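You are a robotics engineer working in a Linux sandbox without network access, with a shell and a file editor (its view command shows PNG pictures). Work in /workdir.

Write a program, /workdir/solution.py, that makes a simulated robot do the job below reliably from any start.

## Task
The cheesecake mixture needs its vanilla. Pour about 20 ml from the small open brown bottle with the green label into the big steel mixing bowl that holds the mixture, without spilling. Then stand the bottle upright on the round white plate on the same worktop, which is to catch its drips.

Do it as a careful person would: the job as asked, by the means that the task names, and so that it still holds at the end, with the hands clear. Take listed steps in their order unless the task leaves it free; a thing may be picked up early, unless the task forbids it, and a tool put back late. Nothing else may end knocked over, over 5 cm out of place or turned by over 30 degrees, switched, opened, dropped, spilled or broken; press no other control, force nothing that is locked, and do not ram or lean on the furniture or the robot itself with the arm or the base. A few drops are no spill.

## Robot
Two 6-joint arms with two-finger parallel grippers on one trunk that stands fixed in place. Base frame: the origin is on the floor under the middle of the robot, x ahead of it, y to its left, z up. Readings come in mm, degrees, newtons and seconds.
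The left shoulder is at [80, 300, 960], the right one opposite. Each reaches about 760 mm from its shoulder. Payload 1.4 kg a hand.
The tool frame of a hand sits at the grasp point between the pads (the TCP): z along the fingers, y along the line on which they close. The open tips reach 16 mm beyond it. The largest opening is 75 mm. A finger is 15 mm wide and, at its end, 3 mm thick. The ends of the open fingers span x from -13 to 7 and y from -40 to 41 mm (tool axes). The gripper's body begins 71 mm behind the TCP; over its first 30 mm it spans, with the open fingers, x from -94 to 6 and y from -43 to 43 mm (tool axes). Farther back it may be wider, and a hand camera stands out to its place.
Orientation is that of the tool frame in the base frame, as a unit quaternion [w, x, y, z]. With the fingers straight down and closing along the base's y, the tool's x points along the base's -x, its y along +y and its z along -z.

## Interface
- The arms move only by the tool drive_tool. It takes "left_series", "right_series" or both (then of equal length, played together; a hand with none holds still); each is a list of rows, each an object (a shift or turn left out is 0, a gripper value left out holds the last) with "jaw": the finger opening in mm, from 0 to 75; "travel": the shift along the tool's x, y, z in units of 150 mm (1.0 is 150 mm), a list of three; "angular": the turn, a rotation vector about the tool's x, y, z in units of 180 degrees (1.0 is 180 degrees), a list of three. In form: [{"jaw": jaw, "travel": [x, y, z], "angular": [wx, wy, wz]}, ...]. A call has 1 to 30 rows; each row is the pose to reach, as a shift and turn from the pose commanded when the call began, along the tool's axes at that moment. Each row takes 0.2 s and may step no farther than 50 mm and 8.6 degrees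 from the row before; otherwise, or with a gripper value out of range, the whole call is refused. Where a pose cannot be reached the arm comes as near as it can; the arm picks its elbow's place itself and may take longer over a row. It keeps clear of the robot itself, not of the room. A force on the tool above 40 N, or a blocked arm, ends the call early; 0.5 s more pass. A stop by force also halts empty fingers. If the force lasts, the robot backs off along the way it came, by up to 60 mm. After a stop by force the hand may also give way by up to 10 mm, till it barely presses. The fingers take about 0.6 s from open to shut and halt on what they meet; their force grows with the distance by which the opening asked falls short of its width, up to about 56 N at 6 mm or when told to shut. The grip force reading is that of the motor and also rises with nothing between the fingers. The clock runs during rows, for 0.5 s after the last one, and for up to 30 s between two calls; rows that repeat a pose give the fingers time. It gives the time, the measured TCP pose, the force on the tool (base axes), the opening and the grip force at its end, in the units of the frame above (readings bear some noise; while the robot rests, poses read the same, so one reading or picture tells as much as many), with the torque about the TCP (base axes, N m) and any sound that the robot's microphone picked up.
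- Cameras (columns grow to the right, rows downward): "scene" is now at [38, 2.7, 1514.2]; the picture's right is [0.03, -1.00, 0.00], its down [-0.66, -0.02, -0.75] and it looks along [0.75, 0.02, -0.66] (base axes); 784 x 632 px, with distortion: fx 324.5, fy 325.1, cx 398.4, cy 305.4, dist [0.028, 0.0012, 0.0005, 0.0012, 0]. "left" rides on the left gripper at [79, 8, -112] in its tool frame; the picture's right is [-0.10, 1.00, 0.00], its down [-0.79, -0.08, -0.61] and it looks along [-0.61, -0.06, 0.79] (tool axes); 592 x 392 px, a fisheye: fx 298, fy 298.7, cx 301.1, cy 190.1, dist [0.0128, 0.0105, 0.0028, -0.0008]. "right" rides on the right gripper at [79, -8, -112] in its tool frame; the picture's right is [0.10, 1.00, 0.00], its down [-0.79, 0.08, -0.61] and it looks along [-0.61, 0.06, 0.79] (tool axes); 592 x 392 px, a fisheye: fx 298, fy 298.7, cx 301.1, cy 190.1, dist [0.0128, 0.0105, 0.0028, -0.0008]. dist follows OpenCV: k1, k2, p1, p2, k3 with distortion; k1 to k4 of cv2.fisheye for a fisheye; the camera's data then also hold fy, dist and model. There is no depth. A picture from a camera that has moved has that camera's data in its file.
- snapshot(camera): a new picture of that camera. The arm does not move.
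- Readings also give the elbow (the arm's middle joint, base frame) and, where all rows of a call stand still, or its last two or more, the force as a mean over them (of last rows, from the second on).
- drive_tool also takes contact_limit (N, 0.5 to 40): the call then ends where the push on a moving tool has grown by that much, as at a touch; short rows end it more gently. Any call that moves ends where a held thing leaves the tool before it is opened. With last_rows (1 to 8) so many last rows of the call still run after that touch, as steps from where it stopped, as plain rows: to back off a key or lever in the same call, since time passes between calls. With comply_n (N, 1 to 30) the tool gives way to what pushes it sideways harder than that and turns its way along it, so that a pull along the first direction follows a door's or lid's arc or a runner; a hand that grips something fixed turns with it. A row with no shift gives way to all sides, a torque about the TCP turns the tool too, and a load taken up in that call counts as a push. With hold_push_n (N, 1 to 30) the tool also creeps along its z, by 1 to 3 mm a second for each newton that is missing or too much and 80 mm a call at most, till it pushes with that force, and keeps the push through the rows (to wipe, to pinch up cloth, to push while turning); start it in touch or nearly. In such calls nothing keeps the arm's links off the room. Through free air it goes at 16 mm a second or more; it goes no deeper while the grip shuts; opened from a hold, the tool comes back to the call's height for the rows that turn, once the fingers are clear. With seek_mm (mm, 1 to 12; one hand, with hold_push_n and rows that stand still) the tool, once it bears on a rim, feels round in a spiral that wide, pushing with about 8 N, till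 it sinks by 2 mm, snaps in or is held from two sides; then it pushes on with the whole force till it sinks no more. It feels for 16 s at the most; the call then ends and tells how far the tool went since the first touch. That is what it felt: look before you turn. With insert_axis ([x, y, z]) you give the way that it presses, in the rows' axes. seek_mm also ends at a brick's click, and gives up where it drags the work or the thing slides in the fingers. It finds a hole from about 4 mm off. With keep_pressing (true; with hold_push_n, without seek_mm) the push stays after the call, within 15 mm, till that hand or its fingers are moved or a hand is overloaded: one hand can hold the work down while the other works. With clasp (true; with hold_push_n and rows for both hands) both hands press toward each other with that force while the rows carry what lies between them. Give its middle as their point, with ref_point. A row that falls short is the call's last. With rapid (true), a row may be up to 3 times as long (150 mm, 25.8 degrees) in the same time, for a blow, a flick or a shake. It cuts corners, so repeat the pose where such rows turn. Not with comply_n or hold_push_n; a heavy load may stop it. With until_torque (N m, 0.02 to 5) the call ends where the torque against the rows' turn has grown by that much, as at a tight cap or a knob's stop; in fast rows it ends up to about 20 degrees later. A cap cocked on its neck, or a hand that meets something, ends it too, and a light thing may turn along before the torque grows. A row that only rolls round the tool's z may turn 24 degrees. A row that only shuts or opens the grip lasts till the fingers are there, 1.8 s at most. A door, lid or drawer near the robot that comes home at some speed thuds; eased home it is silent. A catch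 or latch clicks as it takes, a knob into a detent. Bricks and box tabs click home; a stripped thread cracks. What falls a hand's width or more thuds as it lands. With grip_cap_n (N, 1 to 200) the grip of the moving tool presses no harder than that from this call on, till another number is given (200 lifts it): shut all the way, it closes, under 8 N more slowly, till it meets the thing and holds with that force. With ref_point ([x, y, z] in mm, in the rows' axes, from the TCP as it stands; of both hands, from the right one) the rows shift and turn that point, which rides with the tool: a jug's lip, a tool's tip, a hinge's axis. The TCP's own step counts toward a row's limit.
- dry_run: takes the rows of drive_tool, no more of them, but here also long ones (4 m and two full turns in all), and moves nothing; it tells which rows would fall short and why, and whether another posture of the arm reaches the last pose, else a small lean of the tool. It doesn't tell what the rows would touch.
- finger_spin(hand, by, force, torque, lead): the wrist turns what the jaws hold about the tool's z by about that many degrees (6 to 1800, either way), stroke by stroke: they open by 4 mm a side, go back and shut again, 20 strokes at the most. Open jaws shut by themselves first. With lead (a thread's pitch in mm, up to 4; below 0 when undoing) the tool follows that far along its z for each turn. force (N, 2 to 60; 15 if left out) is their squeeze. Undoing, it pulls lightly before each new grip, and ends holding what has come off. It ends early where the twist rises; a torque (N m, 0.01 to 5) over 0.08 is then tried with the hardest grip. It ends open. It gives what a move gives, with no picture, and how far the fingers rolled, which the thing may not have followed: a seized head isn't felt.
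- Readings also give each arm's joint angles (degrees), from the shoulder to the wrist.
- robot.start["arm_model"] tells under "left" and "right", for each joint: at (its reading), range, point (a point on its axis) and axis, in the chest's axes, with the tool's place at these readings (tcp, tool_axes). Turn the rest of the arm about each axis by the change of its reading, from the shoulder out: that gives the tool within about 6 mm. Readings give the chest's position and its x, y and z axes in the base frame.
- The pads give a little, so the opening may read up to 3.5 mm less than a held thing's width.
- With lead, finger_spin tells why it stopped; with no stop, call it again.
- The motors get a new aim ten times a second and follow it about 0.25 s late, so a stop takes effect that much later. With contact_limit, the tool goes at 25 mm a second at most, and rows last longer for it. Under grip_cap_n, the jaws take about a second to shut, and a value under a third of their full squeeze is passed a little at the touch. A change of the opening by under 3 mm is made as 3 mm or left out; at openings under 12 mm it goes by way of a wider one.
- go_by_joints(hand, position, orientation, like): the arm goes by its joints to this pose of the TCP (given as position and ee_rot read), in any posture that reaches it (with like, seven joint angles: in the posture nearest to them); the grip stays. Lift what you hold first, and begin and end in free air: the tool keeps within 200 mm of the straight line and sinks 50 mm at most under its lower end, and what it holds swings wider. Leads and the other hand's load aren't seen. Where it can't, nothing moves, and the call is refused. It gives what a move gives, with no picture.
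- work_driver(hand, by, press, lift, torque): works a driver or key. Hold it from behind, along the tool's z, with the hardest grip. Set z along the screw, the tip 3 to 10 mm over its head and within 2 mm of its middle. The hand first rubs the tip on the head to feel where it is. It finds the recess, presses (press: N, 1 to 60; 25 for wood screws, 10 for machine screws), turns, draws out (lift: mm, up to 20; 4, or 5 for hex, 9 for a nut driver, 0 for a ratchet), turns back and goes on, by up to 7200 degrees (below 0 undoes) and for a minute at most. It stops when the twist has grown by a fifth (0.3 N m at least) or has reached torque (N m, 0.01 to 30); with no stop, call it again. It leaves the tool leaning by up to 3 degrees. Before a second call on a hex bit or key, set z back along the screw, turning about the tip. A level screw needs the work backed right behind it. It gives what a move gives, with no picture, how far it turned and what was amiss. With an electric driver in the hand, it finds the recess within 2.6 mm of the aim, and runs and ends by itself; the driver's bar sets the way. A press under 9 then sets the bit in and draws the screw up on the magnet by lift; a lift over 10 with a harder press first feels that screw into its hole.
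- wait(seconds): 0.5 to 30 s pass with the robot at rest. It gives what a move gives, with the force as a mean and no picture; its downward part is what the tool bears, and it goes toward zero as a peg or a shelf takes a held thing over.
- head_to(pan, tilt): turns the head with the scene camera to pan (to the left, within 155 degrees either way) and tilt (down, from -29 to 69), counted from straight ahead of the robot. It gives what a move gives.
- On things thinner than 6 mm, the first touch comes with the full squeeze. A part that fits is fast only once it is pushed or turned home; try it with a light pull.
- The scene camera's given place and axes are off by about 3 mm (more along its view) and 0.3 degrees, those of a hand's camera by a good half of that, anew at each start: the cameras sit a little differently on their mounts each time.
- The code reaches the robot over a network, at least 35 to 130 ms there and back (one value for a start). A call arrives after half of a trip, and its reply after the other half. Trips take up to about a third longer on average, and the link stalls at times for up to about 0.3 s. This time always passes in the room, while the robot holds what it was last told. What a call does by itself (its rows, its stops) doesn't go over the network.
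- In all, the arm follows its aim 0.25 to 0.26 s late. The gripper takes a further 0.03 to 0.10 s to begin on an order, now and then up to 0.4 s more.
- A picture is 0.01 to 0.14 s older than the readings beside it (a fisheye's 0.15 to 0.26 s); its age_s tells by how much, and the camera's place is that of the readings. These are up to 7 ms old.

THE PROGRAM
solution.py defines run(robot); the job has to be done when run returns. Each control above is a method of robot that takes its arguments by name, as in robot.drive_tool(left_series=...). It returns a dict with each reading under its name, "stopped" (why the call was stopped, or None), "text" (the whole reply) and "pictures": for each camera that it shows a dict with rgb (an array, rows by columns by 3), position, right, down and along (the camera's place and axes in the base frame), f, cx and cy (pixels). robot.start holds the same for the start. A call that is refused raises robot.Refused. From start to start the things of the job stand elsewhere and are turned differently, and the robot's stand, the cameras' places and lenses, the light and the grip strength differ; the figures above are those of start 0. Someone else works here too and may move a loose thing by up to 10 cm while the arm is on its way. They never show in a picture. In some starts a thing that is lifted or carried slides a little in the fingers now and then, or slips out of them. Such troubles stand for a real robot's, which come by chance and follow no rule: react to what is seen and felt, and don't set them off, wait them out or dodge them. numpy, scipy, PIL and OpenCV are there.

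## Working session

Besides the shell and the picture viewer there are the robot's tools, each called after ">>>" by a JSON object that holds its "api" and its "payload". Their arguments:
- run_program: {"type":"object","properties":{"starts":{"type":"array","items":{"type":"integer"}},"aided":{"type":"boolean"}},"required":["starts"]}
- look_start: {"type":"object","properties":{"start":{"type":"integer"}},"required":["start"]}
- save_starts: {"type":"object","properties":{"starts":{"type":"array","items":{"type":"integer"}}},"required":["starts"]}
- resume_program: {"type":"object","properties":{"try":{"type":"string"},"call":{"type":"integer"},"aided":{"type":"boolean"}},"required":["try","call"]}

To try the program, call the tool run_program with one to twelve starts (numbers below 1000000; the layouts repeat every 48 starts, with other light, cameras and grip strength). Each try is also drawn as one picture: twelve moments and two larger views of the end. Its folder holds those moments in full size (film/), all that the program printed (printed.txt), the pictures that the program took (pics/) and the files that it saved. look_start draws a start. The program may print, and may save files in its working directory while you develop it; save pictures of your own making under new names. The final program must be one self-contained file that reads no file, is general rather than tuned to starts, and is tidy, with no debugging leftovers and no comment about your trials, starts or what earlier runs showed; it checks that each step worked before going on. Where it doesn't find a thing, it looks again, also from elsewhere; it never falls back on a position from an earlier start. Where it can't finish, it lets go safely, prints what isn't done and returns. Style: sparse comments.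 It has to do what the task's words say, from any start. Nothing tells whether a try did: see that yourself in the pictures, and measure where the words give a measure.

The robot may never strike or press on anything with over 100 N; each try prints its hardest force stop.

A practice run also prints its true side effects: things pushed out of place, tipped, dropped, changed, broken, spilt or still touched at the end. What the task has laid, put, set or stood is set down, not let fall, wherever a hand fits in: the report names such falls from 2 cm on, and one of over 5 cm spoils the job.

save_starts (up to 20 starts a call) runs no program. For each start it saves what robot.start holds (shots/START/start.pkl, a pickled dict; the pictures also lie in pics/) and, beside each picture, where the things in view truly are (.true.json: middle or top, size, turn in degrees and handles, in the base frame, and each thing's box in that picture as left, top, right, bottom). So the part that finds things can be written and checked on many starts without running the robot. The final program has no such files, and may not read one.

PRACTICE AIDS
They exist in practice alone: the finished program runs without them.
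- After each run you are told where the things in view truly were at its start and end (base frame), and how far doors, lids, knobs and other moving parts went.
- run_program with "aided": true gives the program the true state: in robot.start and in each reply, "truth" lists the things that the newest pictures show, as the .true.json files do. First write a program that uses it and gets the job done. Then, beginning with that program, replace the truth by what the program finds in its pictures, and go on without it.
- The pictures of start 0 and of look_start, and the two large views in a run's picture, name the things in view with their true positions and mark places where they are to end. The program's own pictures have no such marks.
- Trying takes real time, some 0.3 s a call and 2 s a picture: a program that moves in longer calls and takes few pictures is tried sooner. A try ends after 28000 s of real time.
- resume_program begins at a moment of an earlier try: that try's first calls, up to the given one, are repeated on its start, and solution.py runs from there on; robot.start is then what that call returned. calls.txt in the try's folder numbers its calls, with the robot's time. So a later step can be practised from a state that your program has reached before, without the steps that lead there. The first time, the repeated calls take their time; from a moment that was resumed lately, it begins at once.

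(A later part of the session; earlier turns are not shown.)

```bash
cd /workdir && cat dev/vis.py; cat dev/devlog.py; cat dev/build.py; cat dev/x_dump.py dev/x_fill.py; cat dev/lg.sh
```

```text
WORKTOP = 900.0
BOTTLE_R, BOTTLE_H, STRIPES, STRIPE_W = 24.3, 124.0, (10.6, 62.2), 4.4
BOWL_R, RIM_W, RIM_Z = 142.0, 12.0, WORKTOP + 141.0
PLATE_R, PLATE_RIM_Z, PLATE_WELL_Z = 99.0, WORKTOP + 19.0, WORKTOP + 9.0
SURE, LIKELY = 0.95, 0.78


class View:
    def __init__(self, picture):
        self.cam = picture
        self.eye = np.array(picture['position'], float)
        self.axes = np.array([picture['right'], picture['down'], picture['along']], float)
        self.rgb = picture['rgb'].astype(np.float32)
        self.log = np.log(cv2.GaussianBlur(self.rgb, (0, 0), 0.6) + 10)

    def project(self, points):
        c, k = self.cam, self.cam['dist']
        x, y, z = np.moveaxis((points - self.eye) @ self.axes.T, -1, 0)
        if c['model'] == 'fisheye':
            r = np.hypot(x, y) + 1e-9
            t = np.arctan2(r, z)
            s = t * np.polyval([k[3], k[2], k[1], k[0], 1], t * t) / r
            x, y = x * s, y * s
        else:
            z = np.maximum(z, 0.2 * np.hypot(x, y) + 1e-6)
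            a, b = x / z, y / z
            r2 = a * a + b * b
            s = np.polyval([k[4], k[1], k[0], 1], r2)
            x = a * s + 2 * k[2] * a * b + k[3] * (r2 + 2 * a * a)
            y = b * s + k[2] * (r2 + 2 * b * b) + 2 * k[3] * a * b
        return np.stack([c['cx'] + c['f'] * x, c['cy'] + c['fy'] * y], -1)

    def ray(self, pixel):
        c = self.cam
        K = np.array([[c['f'], 0, c['cx']], [0, c['fy'], c['cy']], [0, 0, 1]])
        undo = cv2.fisheye.undistortPoints if c['model'] == 'fisheye' else cv2.undistortPoints
        x, y = undo(np.array([[pixel]], float), K, np.array(c['dist'], float))[0, 0]
        return unit(np.array([x, y, 1]) @ self.axes)

    def sample(self, image, points):
        uv = self.project(points).astype(np.float32).reshape(len(points), -1, 2)
        out = cv2.remap(image, uv[..., 0], uv[..., 1], cv2.INTER_LINEAR, borderMode=cv2.BORDER_REPLICATE)
        return out.reshape(points.shape[:-1] + image.shape[2:])

    def pixel_mm(self, point):
        return np.linalg.norm(point - self.eye) / self.cam['f']

    def green(self):
        r, g, b = np.moveaxis(self.log, -1, 0)
        return np.clip(np.minimum(g - r, 1.5 * (g - b) + 0.25) / 0.3, 0, 1)


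def climb(score, start, spread, rounds=14, count=250):
    rng = np.random.default_rng(0)
    best, cov = np.array(start, float), np.diag(np.square(spread, dtype=float))
    for _ in range(rounds):
        tries = rng.multivariate_normal(best, cov, count)
        tries[0] = best
        values = score(tries)
        top = np.argsort(-values)[:count // 10]
        best, cov = tries[top[0]], 0.4 * cov + 0.6 * np.cov(tries[top].T)
    return best, values[top[0]]


def lattice(*ranges):
    return np.stack(np.meshgrid(*ranges, indexing='ij'), -1).reshape(-1, len(ranges))


def label_score(view, green, middle, axis, reach):
    """How well bottles with these label middles and axes fit: both stripes, the outline and the green."""
    base = middle - np.mean(STRIPES) * axis
    side = unit(np.cross(axis, view.eye - middle))
    front = np.cross(side, axis)

    def surface(angles, heights, radius):
        ring = np.cos(angles)[..., None] * front[:, None] + np.sin(angles)[..., None] * side[:, None]
        return (base[:, None] + radius * ring)[:, :, None] + np.asarray(heights)[:, None] * axis[:, None, None]

    around = np.radians(np.linspace(-66, 66, 15))[None]
    offsets = np.array([-1, -1, 1, 1]) * STRIPE_W / 2 + np.array([-1, 1, -1, 1]) * np.minimum(reach, [9, 2, 2, 9])
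    red = view.sample(view.log, surface(around, np.add.outer(STRIPES, offsets).ravel(), BOTTLE_R))[..., 0]
    red = red.reshape(len(middle), -1, 2, 4)
    rise, fall = red[..., 1] - red[..., 0], red[..., 2] - red[..., 3]
    stripes = np.tanh(0.35 * (rise + fall) + 0.6 * np.minimum(rise, fall)).mean(1)

    limb = np.arccos(BOTTLE_R / np.linalg.norm(np.cross(axis, view.eye - middle), axis=1))[:, None] * [-1, 1]
    heights = np.linspace(6, 68, 16)
    step = view.sample(view.log, surface(limb, heights, BOTTLE_R - reach)) \
        - view.sample(view.log, surface(limb, heights, BOTTLE_R + reach))
    outline = np.tanh(np.linalg.norm(step, axis=-1)).mean((1, 2))

    heights = np.linspace(16, 57, 6)
    colour = view.sample(green, surface(around, heights, BOTTLE_R)).mean((1, 2)) \
        - view.sample(green, surface(limb, heights, BOTTLE_R + 2 + 2 * reach)).mean((1, 2))
    return 0.3 * stripes.sum(1) + 0.4 * stripes.min(1) + 0.6 * outline + 0.5 * np.minimum(colour, 0.35)


def green_patches(green, least):
    mask = cv2.morphologyEx((green > 0.7).astype(np.uint8), cv2.MORPH_CLOSE, np.ones((3, 3), np.uint8))
    _, _, stats, centres = cv2.connectedComponentsWithStats(mask)
    order = 1 + np.argsort(-stats[1:, cv2.CC_STAT_AREA])
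    return [(centres[i], stats[i, cv2.CC_STAT_HEIGHT]) for i in order[:12] if stats[i, cv2.CC_STAT_AREA] >= least]


def within_work_area(p):
    return 300 < p[0] < 900 and abs(p[1]) < 450


def find_standing_bottle(view, floor=WORKTOP):
    green, height = view.green(), floor + np.mean(STRIPES)
    found, most = None, 0.0
    for pixel, _ in green_patches(green, 8):
        ray = view.ray(pixel)
        guess = view.eye + ray * (height - view.eye[2]) / min(ray[2], -0.05)
        if not within_work_area(guess):
            continue

        def score(xy):
            middle = np.c_[xy, np.full(len(xy), height)]
            return label_score(view, green, middle, np.tile(UP, (len(xy), 1)), view.pixel_mm(guess))

        grid = guess[:2] + lattice(np.arange(-40, 70, 2.0), np.arange(-36, 37, 2.0))
        xy, value = climb(score, grid[np.argmax(score(grid))], [2, 2], 5, 100)
        if value > most:
            found, most = np.r_[xy, floor], value
    return found, most


def fit_bottle(view, base, axis, leeway=45, nearer=0.2):
    """The bottle's base and axis near a guess, in the frame that the camera's readings give."""
    green = view.green()
    middle = base + np.mean(STRIPES) * axis
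    distance = np.linalg.norm(middle - view.eye)
    depth = (middle - view.eye) / distance
    side = unit(np.cross(axis, depth))
    frame = np.array([side, np.cross(depth, side), depth])

    def pose(x):
        at = view.eye + (middle - view.eye + x[:, :2] @ frame[:2]) * (1 + x[:, 2:3] / distance)
        return at, unit(axis + np.radians(x[:, 3:]) @ [side, np.cross(axis, side)])

    def score(reach):
        reach = max(reach, view.pixel_mm(middle))
        return lambda x: label_score(view, green, *pose(x), reach) - 0.0004 * np.square(x[:, 3:]).sum(1)

    span = np.arange(-leeway, leeway + 1, 3.0)
    grid = lattice(span, span, np.linspace(-nearer, nearer, 7) * distance, [0], [0])
    values = np.concatenate([score(3.0)(part) for part in np.array_split(grid, 1 + len(grid) // 2000)])
    fits = [climb(score(2.0), grid[i], [3, 2, 0.04 * distance, 4, 3], 6, 200) for i in np.argsort(-values)[:4]]
    x = max(fits, key=lambda fit: fit[1])[0]
    x, value = climb(score(0.9), x, [1, 1, 0.015 * distance, 1.5, 2])
    at, axis = pose(x[None])
    return at[0] - np.mean(STRIPES) * axis[0], axis[0], value


def spot_bottle(view, base, axis):
    """The upright bottle in a hand camera's view: near the guess, else at any green patch."""
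    best = fit_bottle(view, base, axis)
    for pixel, rows in green_patches(view.green(), 120)[:4]:
        if best[2] > SURE:
            break
        middle = view.eye + view.ray(pixel) * (STRIPES[1] - STRIPES[0] - STRIPE_W) * view.cam['f'] / rows
        if np.linalg.norm(middle - base) < 200:
            fit = fit_bottle(view, middle - np.mean(STRIPES) * axis, axis, 30, 0.3)
            best = max(best, fit, key=lambda f: f[2])
    return best


def circle(centres, radius, z, count=72):
    a = np.linspace(0, 2 * np.pi, count, endpoint=False)
    return np.c_[centres, np.full(len(centres), z)][:, None] + radius * np.c_[np.cos(a), np.sin(a), 0 * a]


def find_circle(score, step, z):
    grid = lattice(np.arange(400, 900, step), np.arange(-450, 450, step))
    values = np.concatenate([score(part, step) for part in np.array_split(grid, 1 + len(grid) // 4000)])
    fits = [climb(lambda xy: score(xy, 3.0), grid[i], [step, step], 6, 100) for i in np.argsort(-values)[:5]]
    xy, value = max(fits, key=lambda fit: fit[1])
    return np.r_[xy, z], value


def find_plate(view):
    grey = view.log.min(-1)

    def score(xy, reach):
        inner = view.sample(grey, circle(xy, PLATE_R - reach - 1, PLATE_RIM_Z))
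        outer = view.sample(grey, circle(xy, PLATE_R + reach + 1, PLATE_RIM_Z))
        well = view.sample(grey, circle(xy, PLATE_R * 0.6, PLATE_RIM_Z))
        return np.tanh(0.7 * np.minimum(inner - outer, well - outer + 0.3)).mean(1)

    return find_circle(score, 6.0, PLATE_WELL_Z)


def find_bowl(view):
    grey = view.log.mean(-1)
    warm = np.clip(view.log[..., 1] - view.log[..., 2], -0.1, 0.15)

    def score(xy, reach):
        at = lambda image, radius: view.sample(image, circle(xy, radius, RIM_Z))
        outer = np.tanh(2 * np.linalg.norm(at(view.log, BOWL_R - reach) - at(view.log, BOWL_R + reach), axis=-1))
        lighter = np.tanh(at(grey, BOWL_R - RIM_W - 12) - at(grey, BOWL_R + reach + 4))
        mixture = at(warm, 0.4 * BOWL_R) + at(warm, 0.75 * BOWL_R)
        return (0.6 * outer + 0.4 * lighter + mixture).mean(1)

    return find_circle(score, 5.0, RIM_Z)




def count_drops(pictures):
    """Specks in which pictures of a resting hand camera differ from one another."""
    frames = np.array([cv2.GaussianBlur(p['rgb'][150:, 300:].astype(np.float32), (0, 0), 1.0) for p in pictures])
    typical = np.median(frames, 0)
    lit = ((typical > 40) & (typical < 210)).all(-1)
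    gains = frames[:, lit].sum(1) / typical[lit].sum(0)
    frames = np.minimum(frames / gains[:, None, None], 250 / gains.max(0))
    typical = np.median(frames, 0)
    low, high = cv2.erode(typical, None), cv2.dilate(typical, None)
    specks = 0
    peaks = []  #DEV
    for frame in frames:
        excess = np.maximum(low - frame, frame - high).max(-1)
        specks += cv2.connectedComponents((excess > 36).astype(np.uint8))[0] - 1
        n, lab = cv2.connectedComponents((excess > 15).astype(np.uint8)); peaks += [int(excess[lab == i].max()) for i in range(1, min(n, 60))]  #DEV
    log('   peaks', len(peaks), sorted(peaks)[::-1][:8])  #DEV
    return specks


def log(*a):
    with open('log.txt', 'a') as f: print(*a, file=f)

def show(h, tag):
    e = np.degrees(turn_of(h.R @ h.aim_R.T))
    log(tag, '| t', h.time, 'p', h.p.round(0), 'err', (h.p - h.aim_p).round(0), e.round(1), 'q', h.q.round(0), 'gap', h.gap, 'Fz', h.last[h.name + '_force'][2])

def tr(job):
    t = job.truth.get('vanilla extract bottle')
    return 'TRUE', t and (t['centre'], t['tilt'], t['foot_top_z'])

def tr2(h):
    t = [x for x in h.last.get('truth', []) if 'extract' in x['name']]
    return t and (t[0]['centre'], t[0]['tilt'], t[0]['foot_top_z'][0])

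class Stop(Exception):
    pass

def after_pour(job):
    pass

def dump(job):
    hand = job.left
    R = grip_frame(unit(heading(60) - 0.4 * UP), heading(150), 21)
    p = np.array([job.bowl[0] - 90, job.bowl[1] - 300, 1010.])
    hand.go(p + 30 * UP, hand.R); hand.go(p, R, deg=8)
    job.robot.wait(seconds=25)
    log('dumped', tr2(hand), hand.p.round())
    raise Stop
import sys,re
mode=sys.argv[1]
s=''.join(open(f'/workdir/dev/{f}.py').read() for f in ('base','vis','job'))
if mode=='final':
    s='\n'.join(l for l in s.split('\n') if not l.endswith('#DEV'))
else:
    s+=open('/workdir/dev/devlog.py').read()+''.join('\n'+open(f).read() for f in sys.argv[2:])
open('/workdir/solution.py','w').write(s)
compile(s,'solution.py','exec')
after_pour = dump
Job.carry_to_bowl = dump
#!/bin/bash
# compact log view
sed -E "s/np\.float64//g; s/\[ +/[/g; s/ +/ /g; s/\.0([],) ])/\1/g; s/\. / /g; s/\.\]/]/g; s/ Fz.*//; s/'TRUE', //" "$@"
```

```bash
cd /workdir && python3 dev/build.py dev && wc -l solution.py
```

```text
705 solution.py
```

>>> {"api": "run_program", "payload": {"starts": [2], "aided": true}}

```text
start 2: the program ran to its end; ended at 121 s after 173 calls; force stops 0; side effects: none; picture: runs/010_start2/film.png
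truly, at the start (base frame, mm): vanilla extract bottle middle [581.0, 60.0, 962.0], turned -159.0 degrees; steel mixing bowl middle [685.0, 266.0, 973.0], turned -45.0 degrees; side plate middle [706.0, -228.0, 910.0], turned -146.0 degrees; hand mixer middle [463.0, 361.0, 1002.0], turned -26.0 degrees; beater middle [563.0, 294.0, 1057.0], turned 64.0 degrees; beater middle [579.0, 326.0, 1057.0], turned 64.0 degrees; front left ring key middle [678.0, 162.0, 903.0], slid to -0.0 (shut 0.0, open 2.0); back left ring key middle [697.0, 144.0, 903.0], slid to -0.0 (shut 0.0, open 2.0); front right ring key middle [715.0, 125.0, 903.0], slid to -0.0 (shut 0.0, open 2.0); right pan cupboard door middle [427.0, 321.0, 509.0], turned to 0.0 degrees (shut 0.0, open 92.0); bamboo chopping board middle [642.0, 542.0, 911.0], turned -47.0 degrees; strawberry middle [617.0, 589.0, 941.0], turned -25.0 degrees; top baking drawer middle [799.0, -170.0, 756.0], slid to 0.0 (shut 0.0, open 380.0)
truly, at the end (base frame, mm): vanilla extract bottle middle [707.0, -220.0, 968.0], turned 144.0 degrees; steel mixing bowl middle [685.0, 266.0, 973.0], turned -45.0 degrees; side plate middle [706.0, -228.0, 910.0], turned -146.0 degrees; mixer speed switch middle [403.0, 390.0, 1014.0], slid to -0.0 (shut 0.0, open 21.0); hand mixer middle [463.0, 361.0, 1002.0], turned -26.0 degrees; beater middle [563.0, 294.0, 1057.0], turned 64.0 degrees; beater middle [579.0, 326.0, 1057.0], turned 64.0 degrees; front left ring key middle [678.0, 162.0, 903.0], slid to -0.0 (shut 0.0, open 2.0); back left ring key middle [697.0, 144.0, 903.0], slid to -0.0 (shut 0.0, open 2.0); front right ring key middle [715.0, 125.0, 903.0], slid to -0.0 (shut 0.0, open 2.0)
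truly, parts that move: front left ring key slides from 0 (shut) to 2 (open) mm: -0 at the start, -0 to -0 on the way, -0 at the end; back left ring key slides from 0 (shut) to 2 (open) mm: -0 at the start, -0 to -0 on the way, -0 at the end; front right ring key slides from 0 (shut) to 2 (open) mm: -0 at the start, -0 to -0 on the way, -0 at the end; right pan cupboard door turns from 0 (shut) to 92 (open) degrees: 0 at the start, 0 to 0 on the way, 0 at the end; top baking drawer slides from 0 (shut) to 380 (open) mm: 0 at the start, 0 to 0 on the way, 0 at the end; back right ring key slides from 0 (shut) to 2 (open) mm: -0 at the start, -0 to -0 on the way, -0 at the end; hob minus key slides from 0 (shut) to 2 (open) mm: -0 at the start, -0 to -0 on the way, -0 at the end; hob plus key slides from 0 (shut) to 2 (open) mm: -0 at the start, -0 to -0 on the way, -0 at the end
```

```bash
cd /workdir && dev/lg.sh runs/010_start2/log.txt | cut -c1-190
```

```text
locate bowl None [680 270 1041] 0.87
locate plate None [704 -221 909] 0.67
locate bottle None [579 65 900] 0.86
take 0 seen [-3.8 11.3 -15 ] [2.1 -0.8] 1.25 | t 6.4 p [438 67 1065] err [-2 1 1] [-0.3 -0.2 -0.2] q [38 17 72 57 114 31] gap 74.9
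take 1 seen [13 -2.8 -2 ] [1.3 -1.2] 1.24 | t 8.2 p [480 69 982] err [-1 -3 -4] [-0.2 0.8 -0.5] q [38 14 104 12 122 22] gap 74.9
take 2 seen [5.6 -2.8 0.9] [2.7 -1.4] 1.23 | t 10.1 p [530 71 965] err [-1 -3 5] [-0.6 0.1 -0.3] q [35 20 108 -12 123 15] gap 74.9
take 3 seen [-2.5 -3.4 4 ] [4.5 -0.2] 1.25 | t 12.1 p [589 71 944] err [-2 -1 3] [-0.4 -0.5 0.1] q [31 32 95 -9 120 12] gap 74.9
take 3 seen [-2.4 1.5 0.3] [5.2 -0.4] 1.31 | t 13.2 p [591 67 950] err [-1 -1 4] [0.1 -0.6 -0.3] q [30 32 91 -4 118 14] gap 74.9
miss [0.4 1.2 -2.9] 0.8
shut 51.2 | t 15.1 p [591 67 950] err [-1 -1 4] [-0 -0.4 -0.2] q [30 33 90 -3 118 14] gap 47.6
hold 1.23 h 61.8 pitch 21 lip [-59.1 -2.6 -19.6] read [594 66 950] (([581, 60, 962], 0, [900, 1024]))
offset [9 3 -12] vertical [5.1 -1.9]
lift | t 18.2 p [593 67 1001] err [-4 1 -26] [1.7 3.5 -0.5] q [30 30 81 9 117 14] gap 47.6
hold 1.2 h 60.9 pitch 22.4 lip [-59.5 -1.8 -21.1] read [597 67 1002] (([584, 61, 1011], 1, [949, 1074]))
way | t 19.4 p [586 48 1020] err [-3 1 -21] [1.7 2.7 -0.7] q [33 30 77 12 119 15] gap 47.6
way | t 21.2 p [697 52 1082] err [-4 2 -14] [1.9 2.6 -0.2] q [23 49 41 17 104 28] gap 47.2
way | t 23.6 p [682 93 1118] err [1 -3 -26] [1.8 3.1 -0.8] q [20 46 36 34 110 70] gap 47.2
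hold 1.28 h 61.8 pitch 25.7 lip [-56 -1.8 -27.1] read [683 92 1119] (([668, 83, 1130], 56, [1068, 1192]))
over 22 tilt 68.1 | t 25.6 p [668 158 1131] err [1 -1 -26] [1.6 3.3 -0.2] q [11 38 45 38 97 83] gap 47.2
hold 1.33 h 62.4 pitch 25 lip [-56.3 -2.4 -25 ] read [671 157 1132] (([656, 150, 1144], 69, [1090, 1199]))
tip 4.95 -> 72.71 read 73.03 t 27.4 ([655, 149, 1147], 74, 1096)
 peaks 1 [15]
 drops 0 of 3
tip 1.00 -> 73.61 read 73.89 t 28.9 ([656, 148, 1149], 74, 1100)
 peaks 0 []
 drops 0 of 3
tip 1.00 -> 74.42 read 74.69 t 30.3 ([655, 147, 1149], 75, 1100)
 peaks 0 []
 drops 0 of 3
tip 1.00 -> 75.85 read 76.14 t 31.8 ([656, 147, 1151], 77, 1103)
 peaks 15 [36, 29, 26, 23, 21, 21, 20, 18]
 drops 1 of 3
 peaks 0 []
 drops 0 of 3
tip 1.00 -> 76.70 read 76.97 t 33.5 ([656, 147, 1152], 78, 1105)
 peaks 0 []
 drops 0 of 3
tip 1.00 -> 77.57 read 77.84 t 35 ([656, 146, 1152], 78, 1106)
 peaks 0 []
 drops 0 of 3
tip 0.50 -> 77.91 read 78.18 t 36.4 ([656, 146, 1153], 79, 1107)
 peaks 0 []
 drops 0 of 3
tip 0.50 -> 78.68 read 78.95 t 37.9 ([655, 146, 1154], 79, 1109)
 peaks 2 [21, 18]
 drops 0 of 3
tip 0.50 -> 78.93 read 79.19 t 39.3 ([655, 146, 1154], 80, 1109)
 peaks 1 [15]
 drops 0 of 3
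tip 0.50 -> 79.66 read 79.93 t 40.8 ([656, 147, 1155], 80, 1110)
 peaks 0 []
 drops 0 of 3
tip 0.50 -> 79.94 read 80.20 t 42.2 ([656, 146, 1155], 81, 1111)
 peaks 1 [15]
 drops 0 of 3
tip 0.50 -> 80.67 read 80.94 t 43.7 ([656, 146, 1156], 81, 1113)
 peaks 2 [25, 20]
 drops 0 of 3
tip 0.50 -> 80.82 read 81.08 t 45.1 ([655, 146, 1156], 82, 1113)
 peaks 0 []
 drops 0 of 3
tip 0.50 -> 81.57 read 81.84 t 46.6 ([656, 146, 1157], 82, 1115)
 peaks 0 []
 drops 0 of 3
tip 0.50 -> 81.92 read 82.19 t 48 ([655, 146, 1157], 83, 1115)
 peaks 0 []
 drops 0 of 3
tip 0.50 -> 82.64 read 82.90 t 49.5 ([656, 147, 1158], 83, 1117)
 peaks 1 [17]
 drops 0 of 3
tip 0.50 -> 82.93 read 83.20 t 51 ([656, 146, 1159], 84, 1118)
 peaks 2 [28, 20]
 drops 0 of 3
tip 0.50 -> 83.64 read 83.91 t 52.4 ([656, 146, 1159], 84, 1119)
 peaks 9 [111, 59, 43, 38, 30, 22, 19, 18]
 drops 4 of 3
ONSET 83.64 4
tip 1.20 -> 84.82 read 85.10 t 53.9 ([656, 146, 1160], 86, 1121)
 peaks 10 [172, 127, 63, 38, 34, 34, 32, 19]
 drops 4 of 3
tip 1.20 -> 86.05 read 86.33 t 55.3 ([656, 146, 1162], 87, 1124)
 peaks 13 [86, 72, 64, 51, 36, 31, 30, 22]
 drops 5 of 3
tip 0.89 -> 87.07 read 87.29 t 56.8 ([656, 146, 1163], 88, 1127)
 peaks 14 [190, 131, 118, 88, 86, 42, 31, 25]
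 drops 6 of 3
 peaks 9 [66, 63, 39, 25, 22, 16, 16, 16]
 drops 3 of 3
 peaks 2 [22, 16]
 drops 0 of 3
END 87.07 goal 86.94 61.4
tip -21.07 -> 67.39 read 67.61 t 63.7 ([651, 155, 1155], 68, 1100)
back | t 67.7 p [677 96 1130] err [-4 1 -13] [0.8 3.1 -0.2] q [20 45 34 37 110 70] gap 47.2
back | t 70 p [697 54 1075] err [-4 4 -13] [1 2.9 0.5] q [23 48 44 15 104 28] gap 47.2
back | t 71.8 p [588 43 1010] err [-1 -0 -19] [0.9 2.3 -0.4] q [33 32 78 11 119 15] gap 47.2
hover | t 72.8 p [591 70 1013] err [-5 2 -11] [1.1 1.8 0 ] q [30 32 73 20 117 16] gap 47.2
hold 1.24 h 62.2 pitch 24.9 lip [-56.5 -1 -25.1] read [592 69 1013] (([580, 62, 1023], 2, [960, 1086]))
down 25.8 borne -5.1 ([582, 59, 986], 2, 923)
down 20.5 borne -5.4 ([582, 59, 981], 2, 918)
down 17.5 borne -3.4 ([582, 58, 978], 2, 915)
down 11.6 borne -4.3 ([582, 58, 972], 2, 909)
down 6.7 borne -4.2 ([582, 59, 967], 2, 904)
down 2.1 borne -3.8 ([582, 58, 963], 2, 900)
down 1.6 borne 0.7 ([583, 58, 962], 1, 900)
down 1.1 borne 5.3 ([586, 56, 962], 1, 900)
backed | t 83.6 p [555 64 956] err [1 -0 -4] [0.2 0.8 -0.5] q [33 27 94 4 118 17] gap 74.9
locate bowl None [680 270 1041] 0.86
locate plate None [704 -221 909] 0.67
locate bottle None [584 62 900] 0.83
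take 0 seen [3.8 9 2.5] [0.2 -0.5] 1.08 | t 91.3 p [513 -56 1065] err [0 -1 3] [0.1 -0.4 -0.4] q [23 36 43 65 67 -28] gap 74.9
take 1 seen [2.1 -5.5 5.9] [-1.6 -1.1] 1.15 | t 93 p [540 -15 995] err [3 1 -2] [-0.5 0.1 -0.1] q [23 29 82 16 58 -20] gap 74.9
take 2 seen [-3 -2.9 -3.1] [-1.7 -0.2] 1.17 | t 94.5 p [555 10 985] err [0 -2 6] [0.1 -0.5 -0.1] q [25 31 86 0 59 -16] gap 74.9
take 3 seen [-0.9 -2.6 0.8] [-0.7 0.1] 1.25 | t 96.5 p [583 59 960] err [-1 -2 4] [0.5 -0.6 0.5] q [28 44 70 4 62 -16] gap 74.9
miss [-3.7 -1.9 -1.3] 1.2
shut 50.9 | t 98.4 p [583 58 961] err [-1 -3 4] [0.2 -0.4 0.1] q [28 44 70 4 62 -15] gap 47.2
hold 1.17 h 54.7 pitch 26.1 lip [-63.1 -1.9 -28.8] read [585 59 968] (([585, 57, 962], 0, [900, 1024]))
offset [2 -2 6] vertical [-1.3 -0.6]
lift | t 101.2 p [583 61 998] err [-3 -2 -27] [-1.9 3.3 0.2] q [29 45 59 17 63 -15] gap 47.2
hold 1.19 h 53.6 pitch 26.1 lip [-64.3 -2.8 -28.6] read [586 62 1006] (([584, 61, 997], 2, [934, 1060]))
hover | t 105.1 p [701 -219 1038] err [-5 2 -13] [-0.3 2.3 0.4] q [7 42 58 16 89 1] gap 47.2
hold 1.28 h 54.1 pitch 25.8 lip [-64.2 -2.5 -27.7] read [704 -220 1046] (([701, -217, 1039], 2, [976, 1102]))
down 26.9 borne -6.5 ([703, -221, 998], 1, 935)
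down 19.8 borne -8.6 ([702, -221, 991], 1, 929)
down 17.1 borne -6.3 ([702, -221, 988], 1, 926)
down 12.1 borne -6.3 ([703, -221, 983], 1, 921)
down 5.8 borne -7.6 ([702, -221, 977], 1, 915)
down 2 borne -6.4 ([702, -221, 973], 1, 911)
down -3.3 borne -6.7 ([702, -221, 968], 1, 906)
down -3.4 borne -1.9 ([704, -221, 968], 1, 906)
down -3 borne 3.5 ([705, -221, 968], 2, 906)
backed | t 116.7 p [664 -228 970] err [1 1 -7] [0 0.8 0.2] q [7 34 87 -6 90 -0] gap 74.9
locate bowl None [680 269 1041] 0.87
locate plate None [703 -221 909] 0.58
locate bottle None [713 -217 900] 0.91
locate bottle None [702 -213 909] 0.87
```

View /workdir/runs/010_start2/film.png

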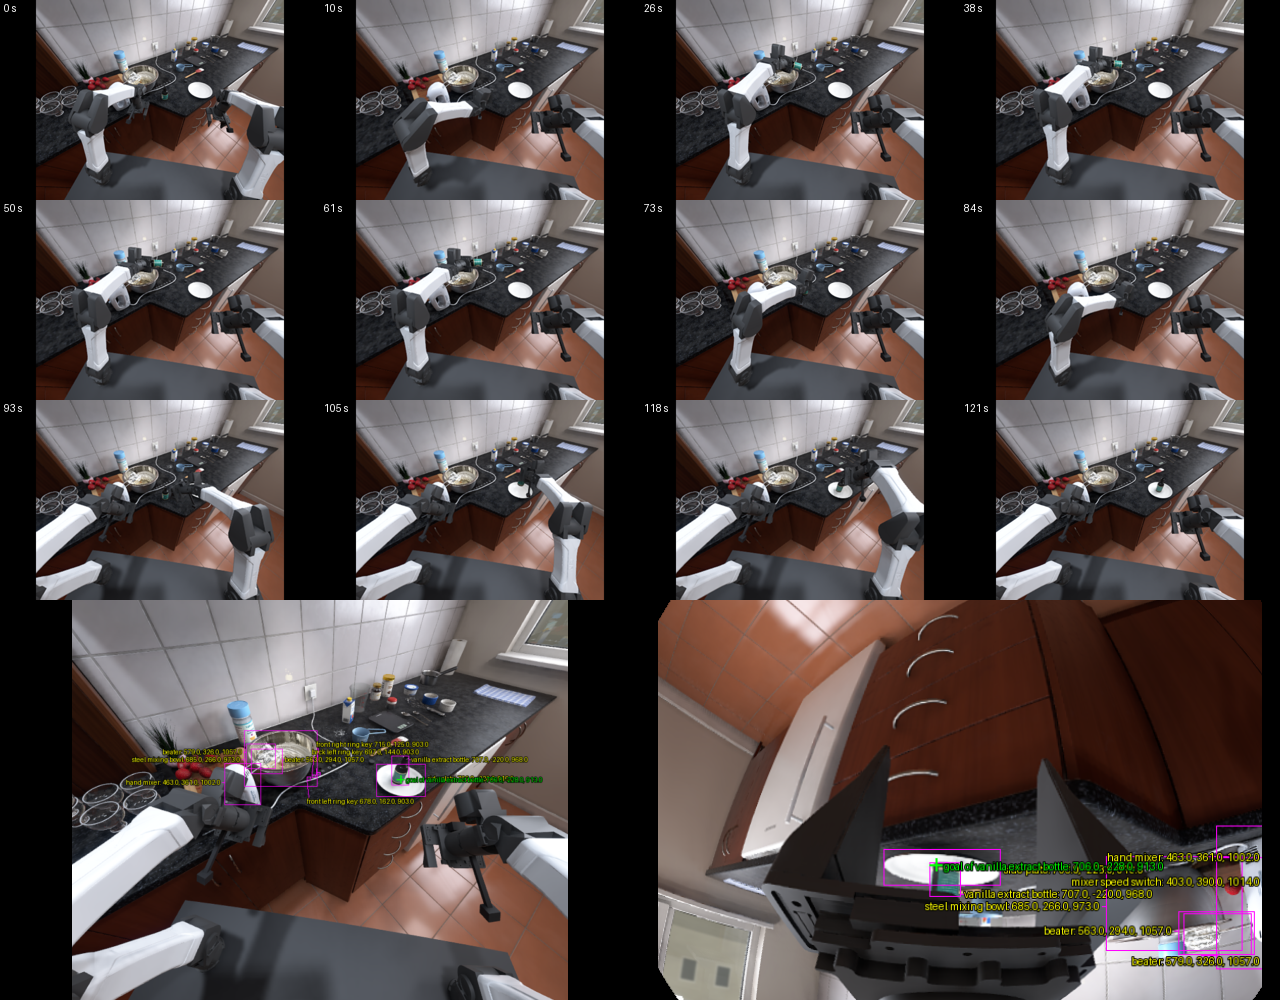

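```bash
cd /workdir && ls runs/010_start2/pics | wc -l; ls runs/010_start2/pics | grep png | sed -n '60,90p' | tr '\n' ' '; cat dev/grid.py; python3 dev/build.py dev dev/x_dump.py
```

```text
196
092_left.png 093_left.png 094_left.png 097_left.png 098_left.png 099_left.png 101_left.png 102_left.png 103_left.png 105_left.png 106_left.png 107_left.png 109_left.png 110_left.png 111_left.png 114_left.png 115_left.png 116_left.png 118_left.png 119_left.png 120_left.png 122_left.png 123_left.png 124_left.png 127_left.png 128_left.png 129_left.png 138_left.png 139_scene.png 155_scene.png 157_right.png import sys, cv2, numpy as np, glob
# grid.py out cols scale rot files...
out=sys.argv[1]; cols=int(sys.argv[2]); sc=float(sys.argv[3]); crop=sys.argv[4]
ims=[]
for f in sys.argv[5:]:
    im=cv2.imread(f)
    if crop!='-':
        x0,y0,x1,y1=map(int,crop.split(',')); im=im[y0:y1,x0:x1]
    im=cv2.resize(im,None,fx=sc,fy=sc,interpolation=cv2.INTER_CUBIC if sc>1 else cv2.INTER_AREA)
    cv2.putText(im,f.split('/')[-1][:-4],(3,14),0,0.5,(0,255,255),1)
    ims.append(im)
h=max(i.shape[0] for i in ims); w=max(i.shape[1] for i in ims)
ims=[np.pad(i,((0,h-i.shape[0]),(0,w-i.shape[1]),(0,0))) for i in ims]
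while len(ims)%cols: ims.append(ims[0]*0)
cv2.imwrite(out,np.vstack([np.hstack(ims[i:i+cols]) for i in range(0,len(ims),cols)]))
```

```bash
cd /workdir && P=runs/010_start2/pics; python3 dev/grid.py /tmp/g.png 2 1.0 - $P/110_left.png $P/119_left.png $P/128_left.png $P/138_left.png
```

```text
(no output)
```

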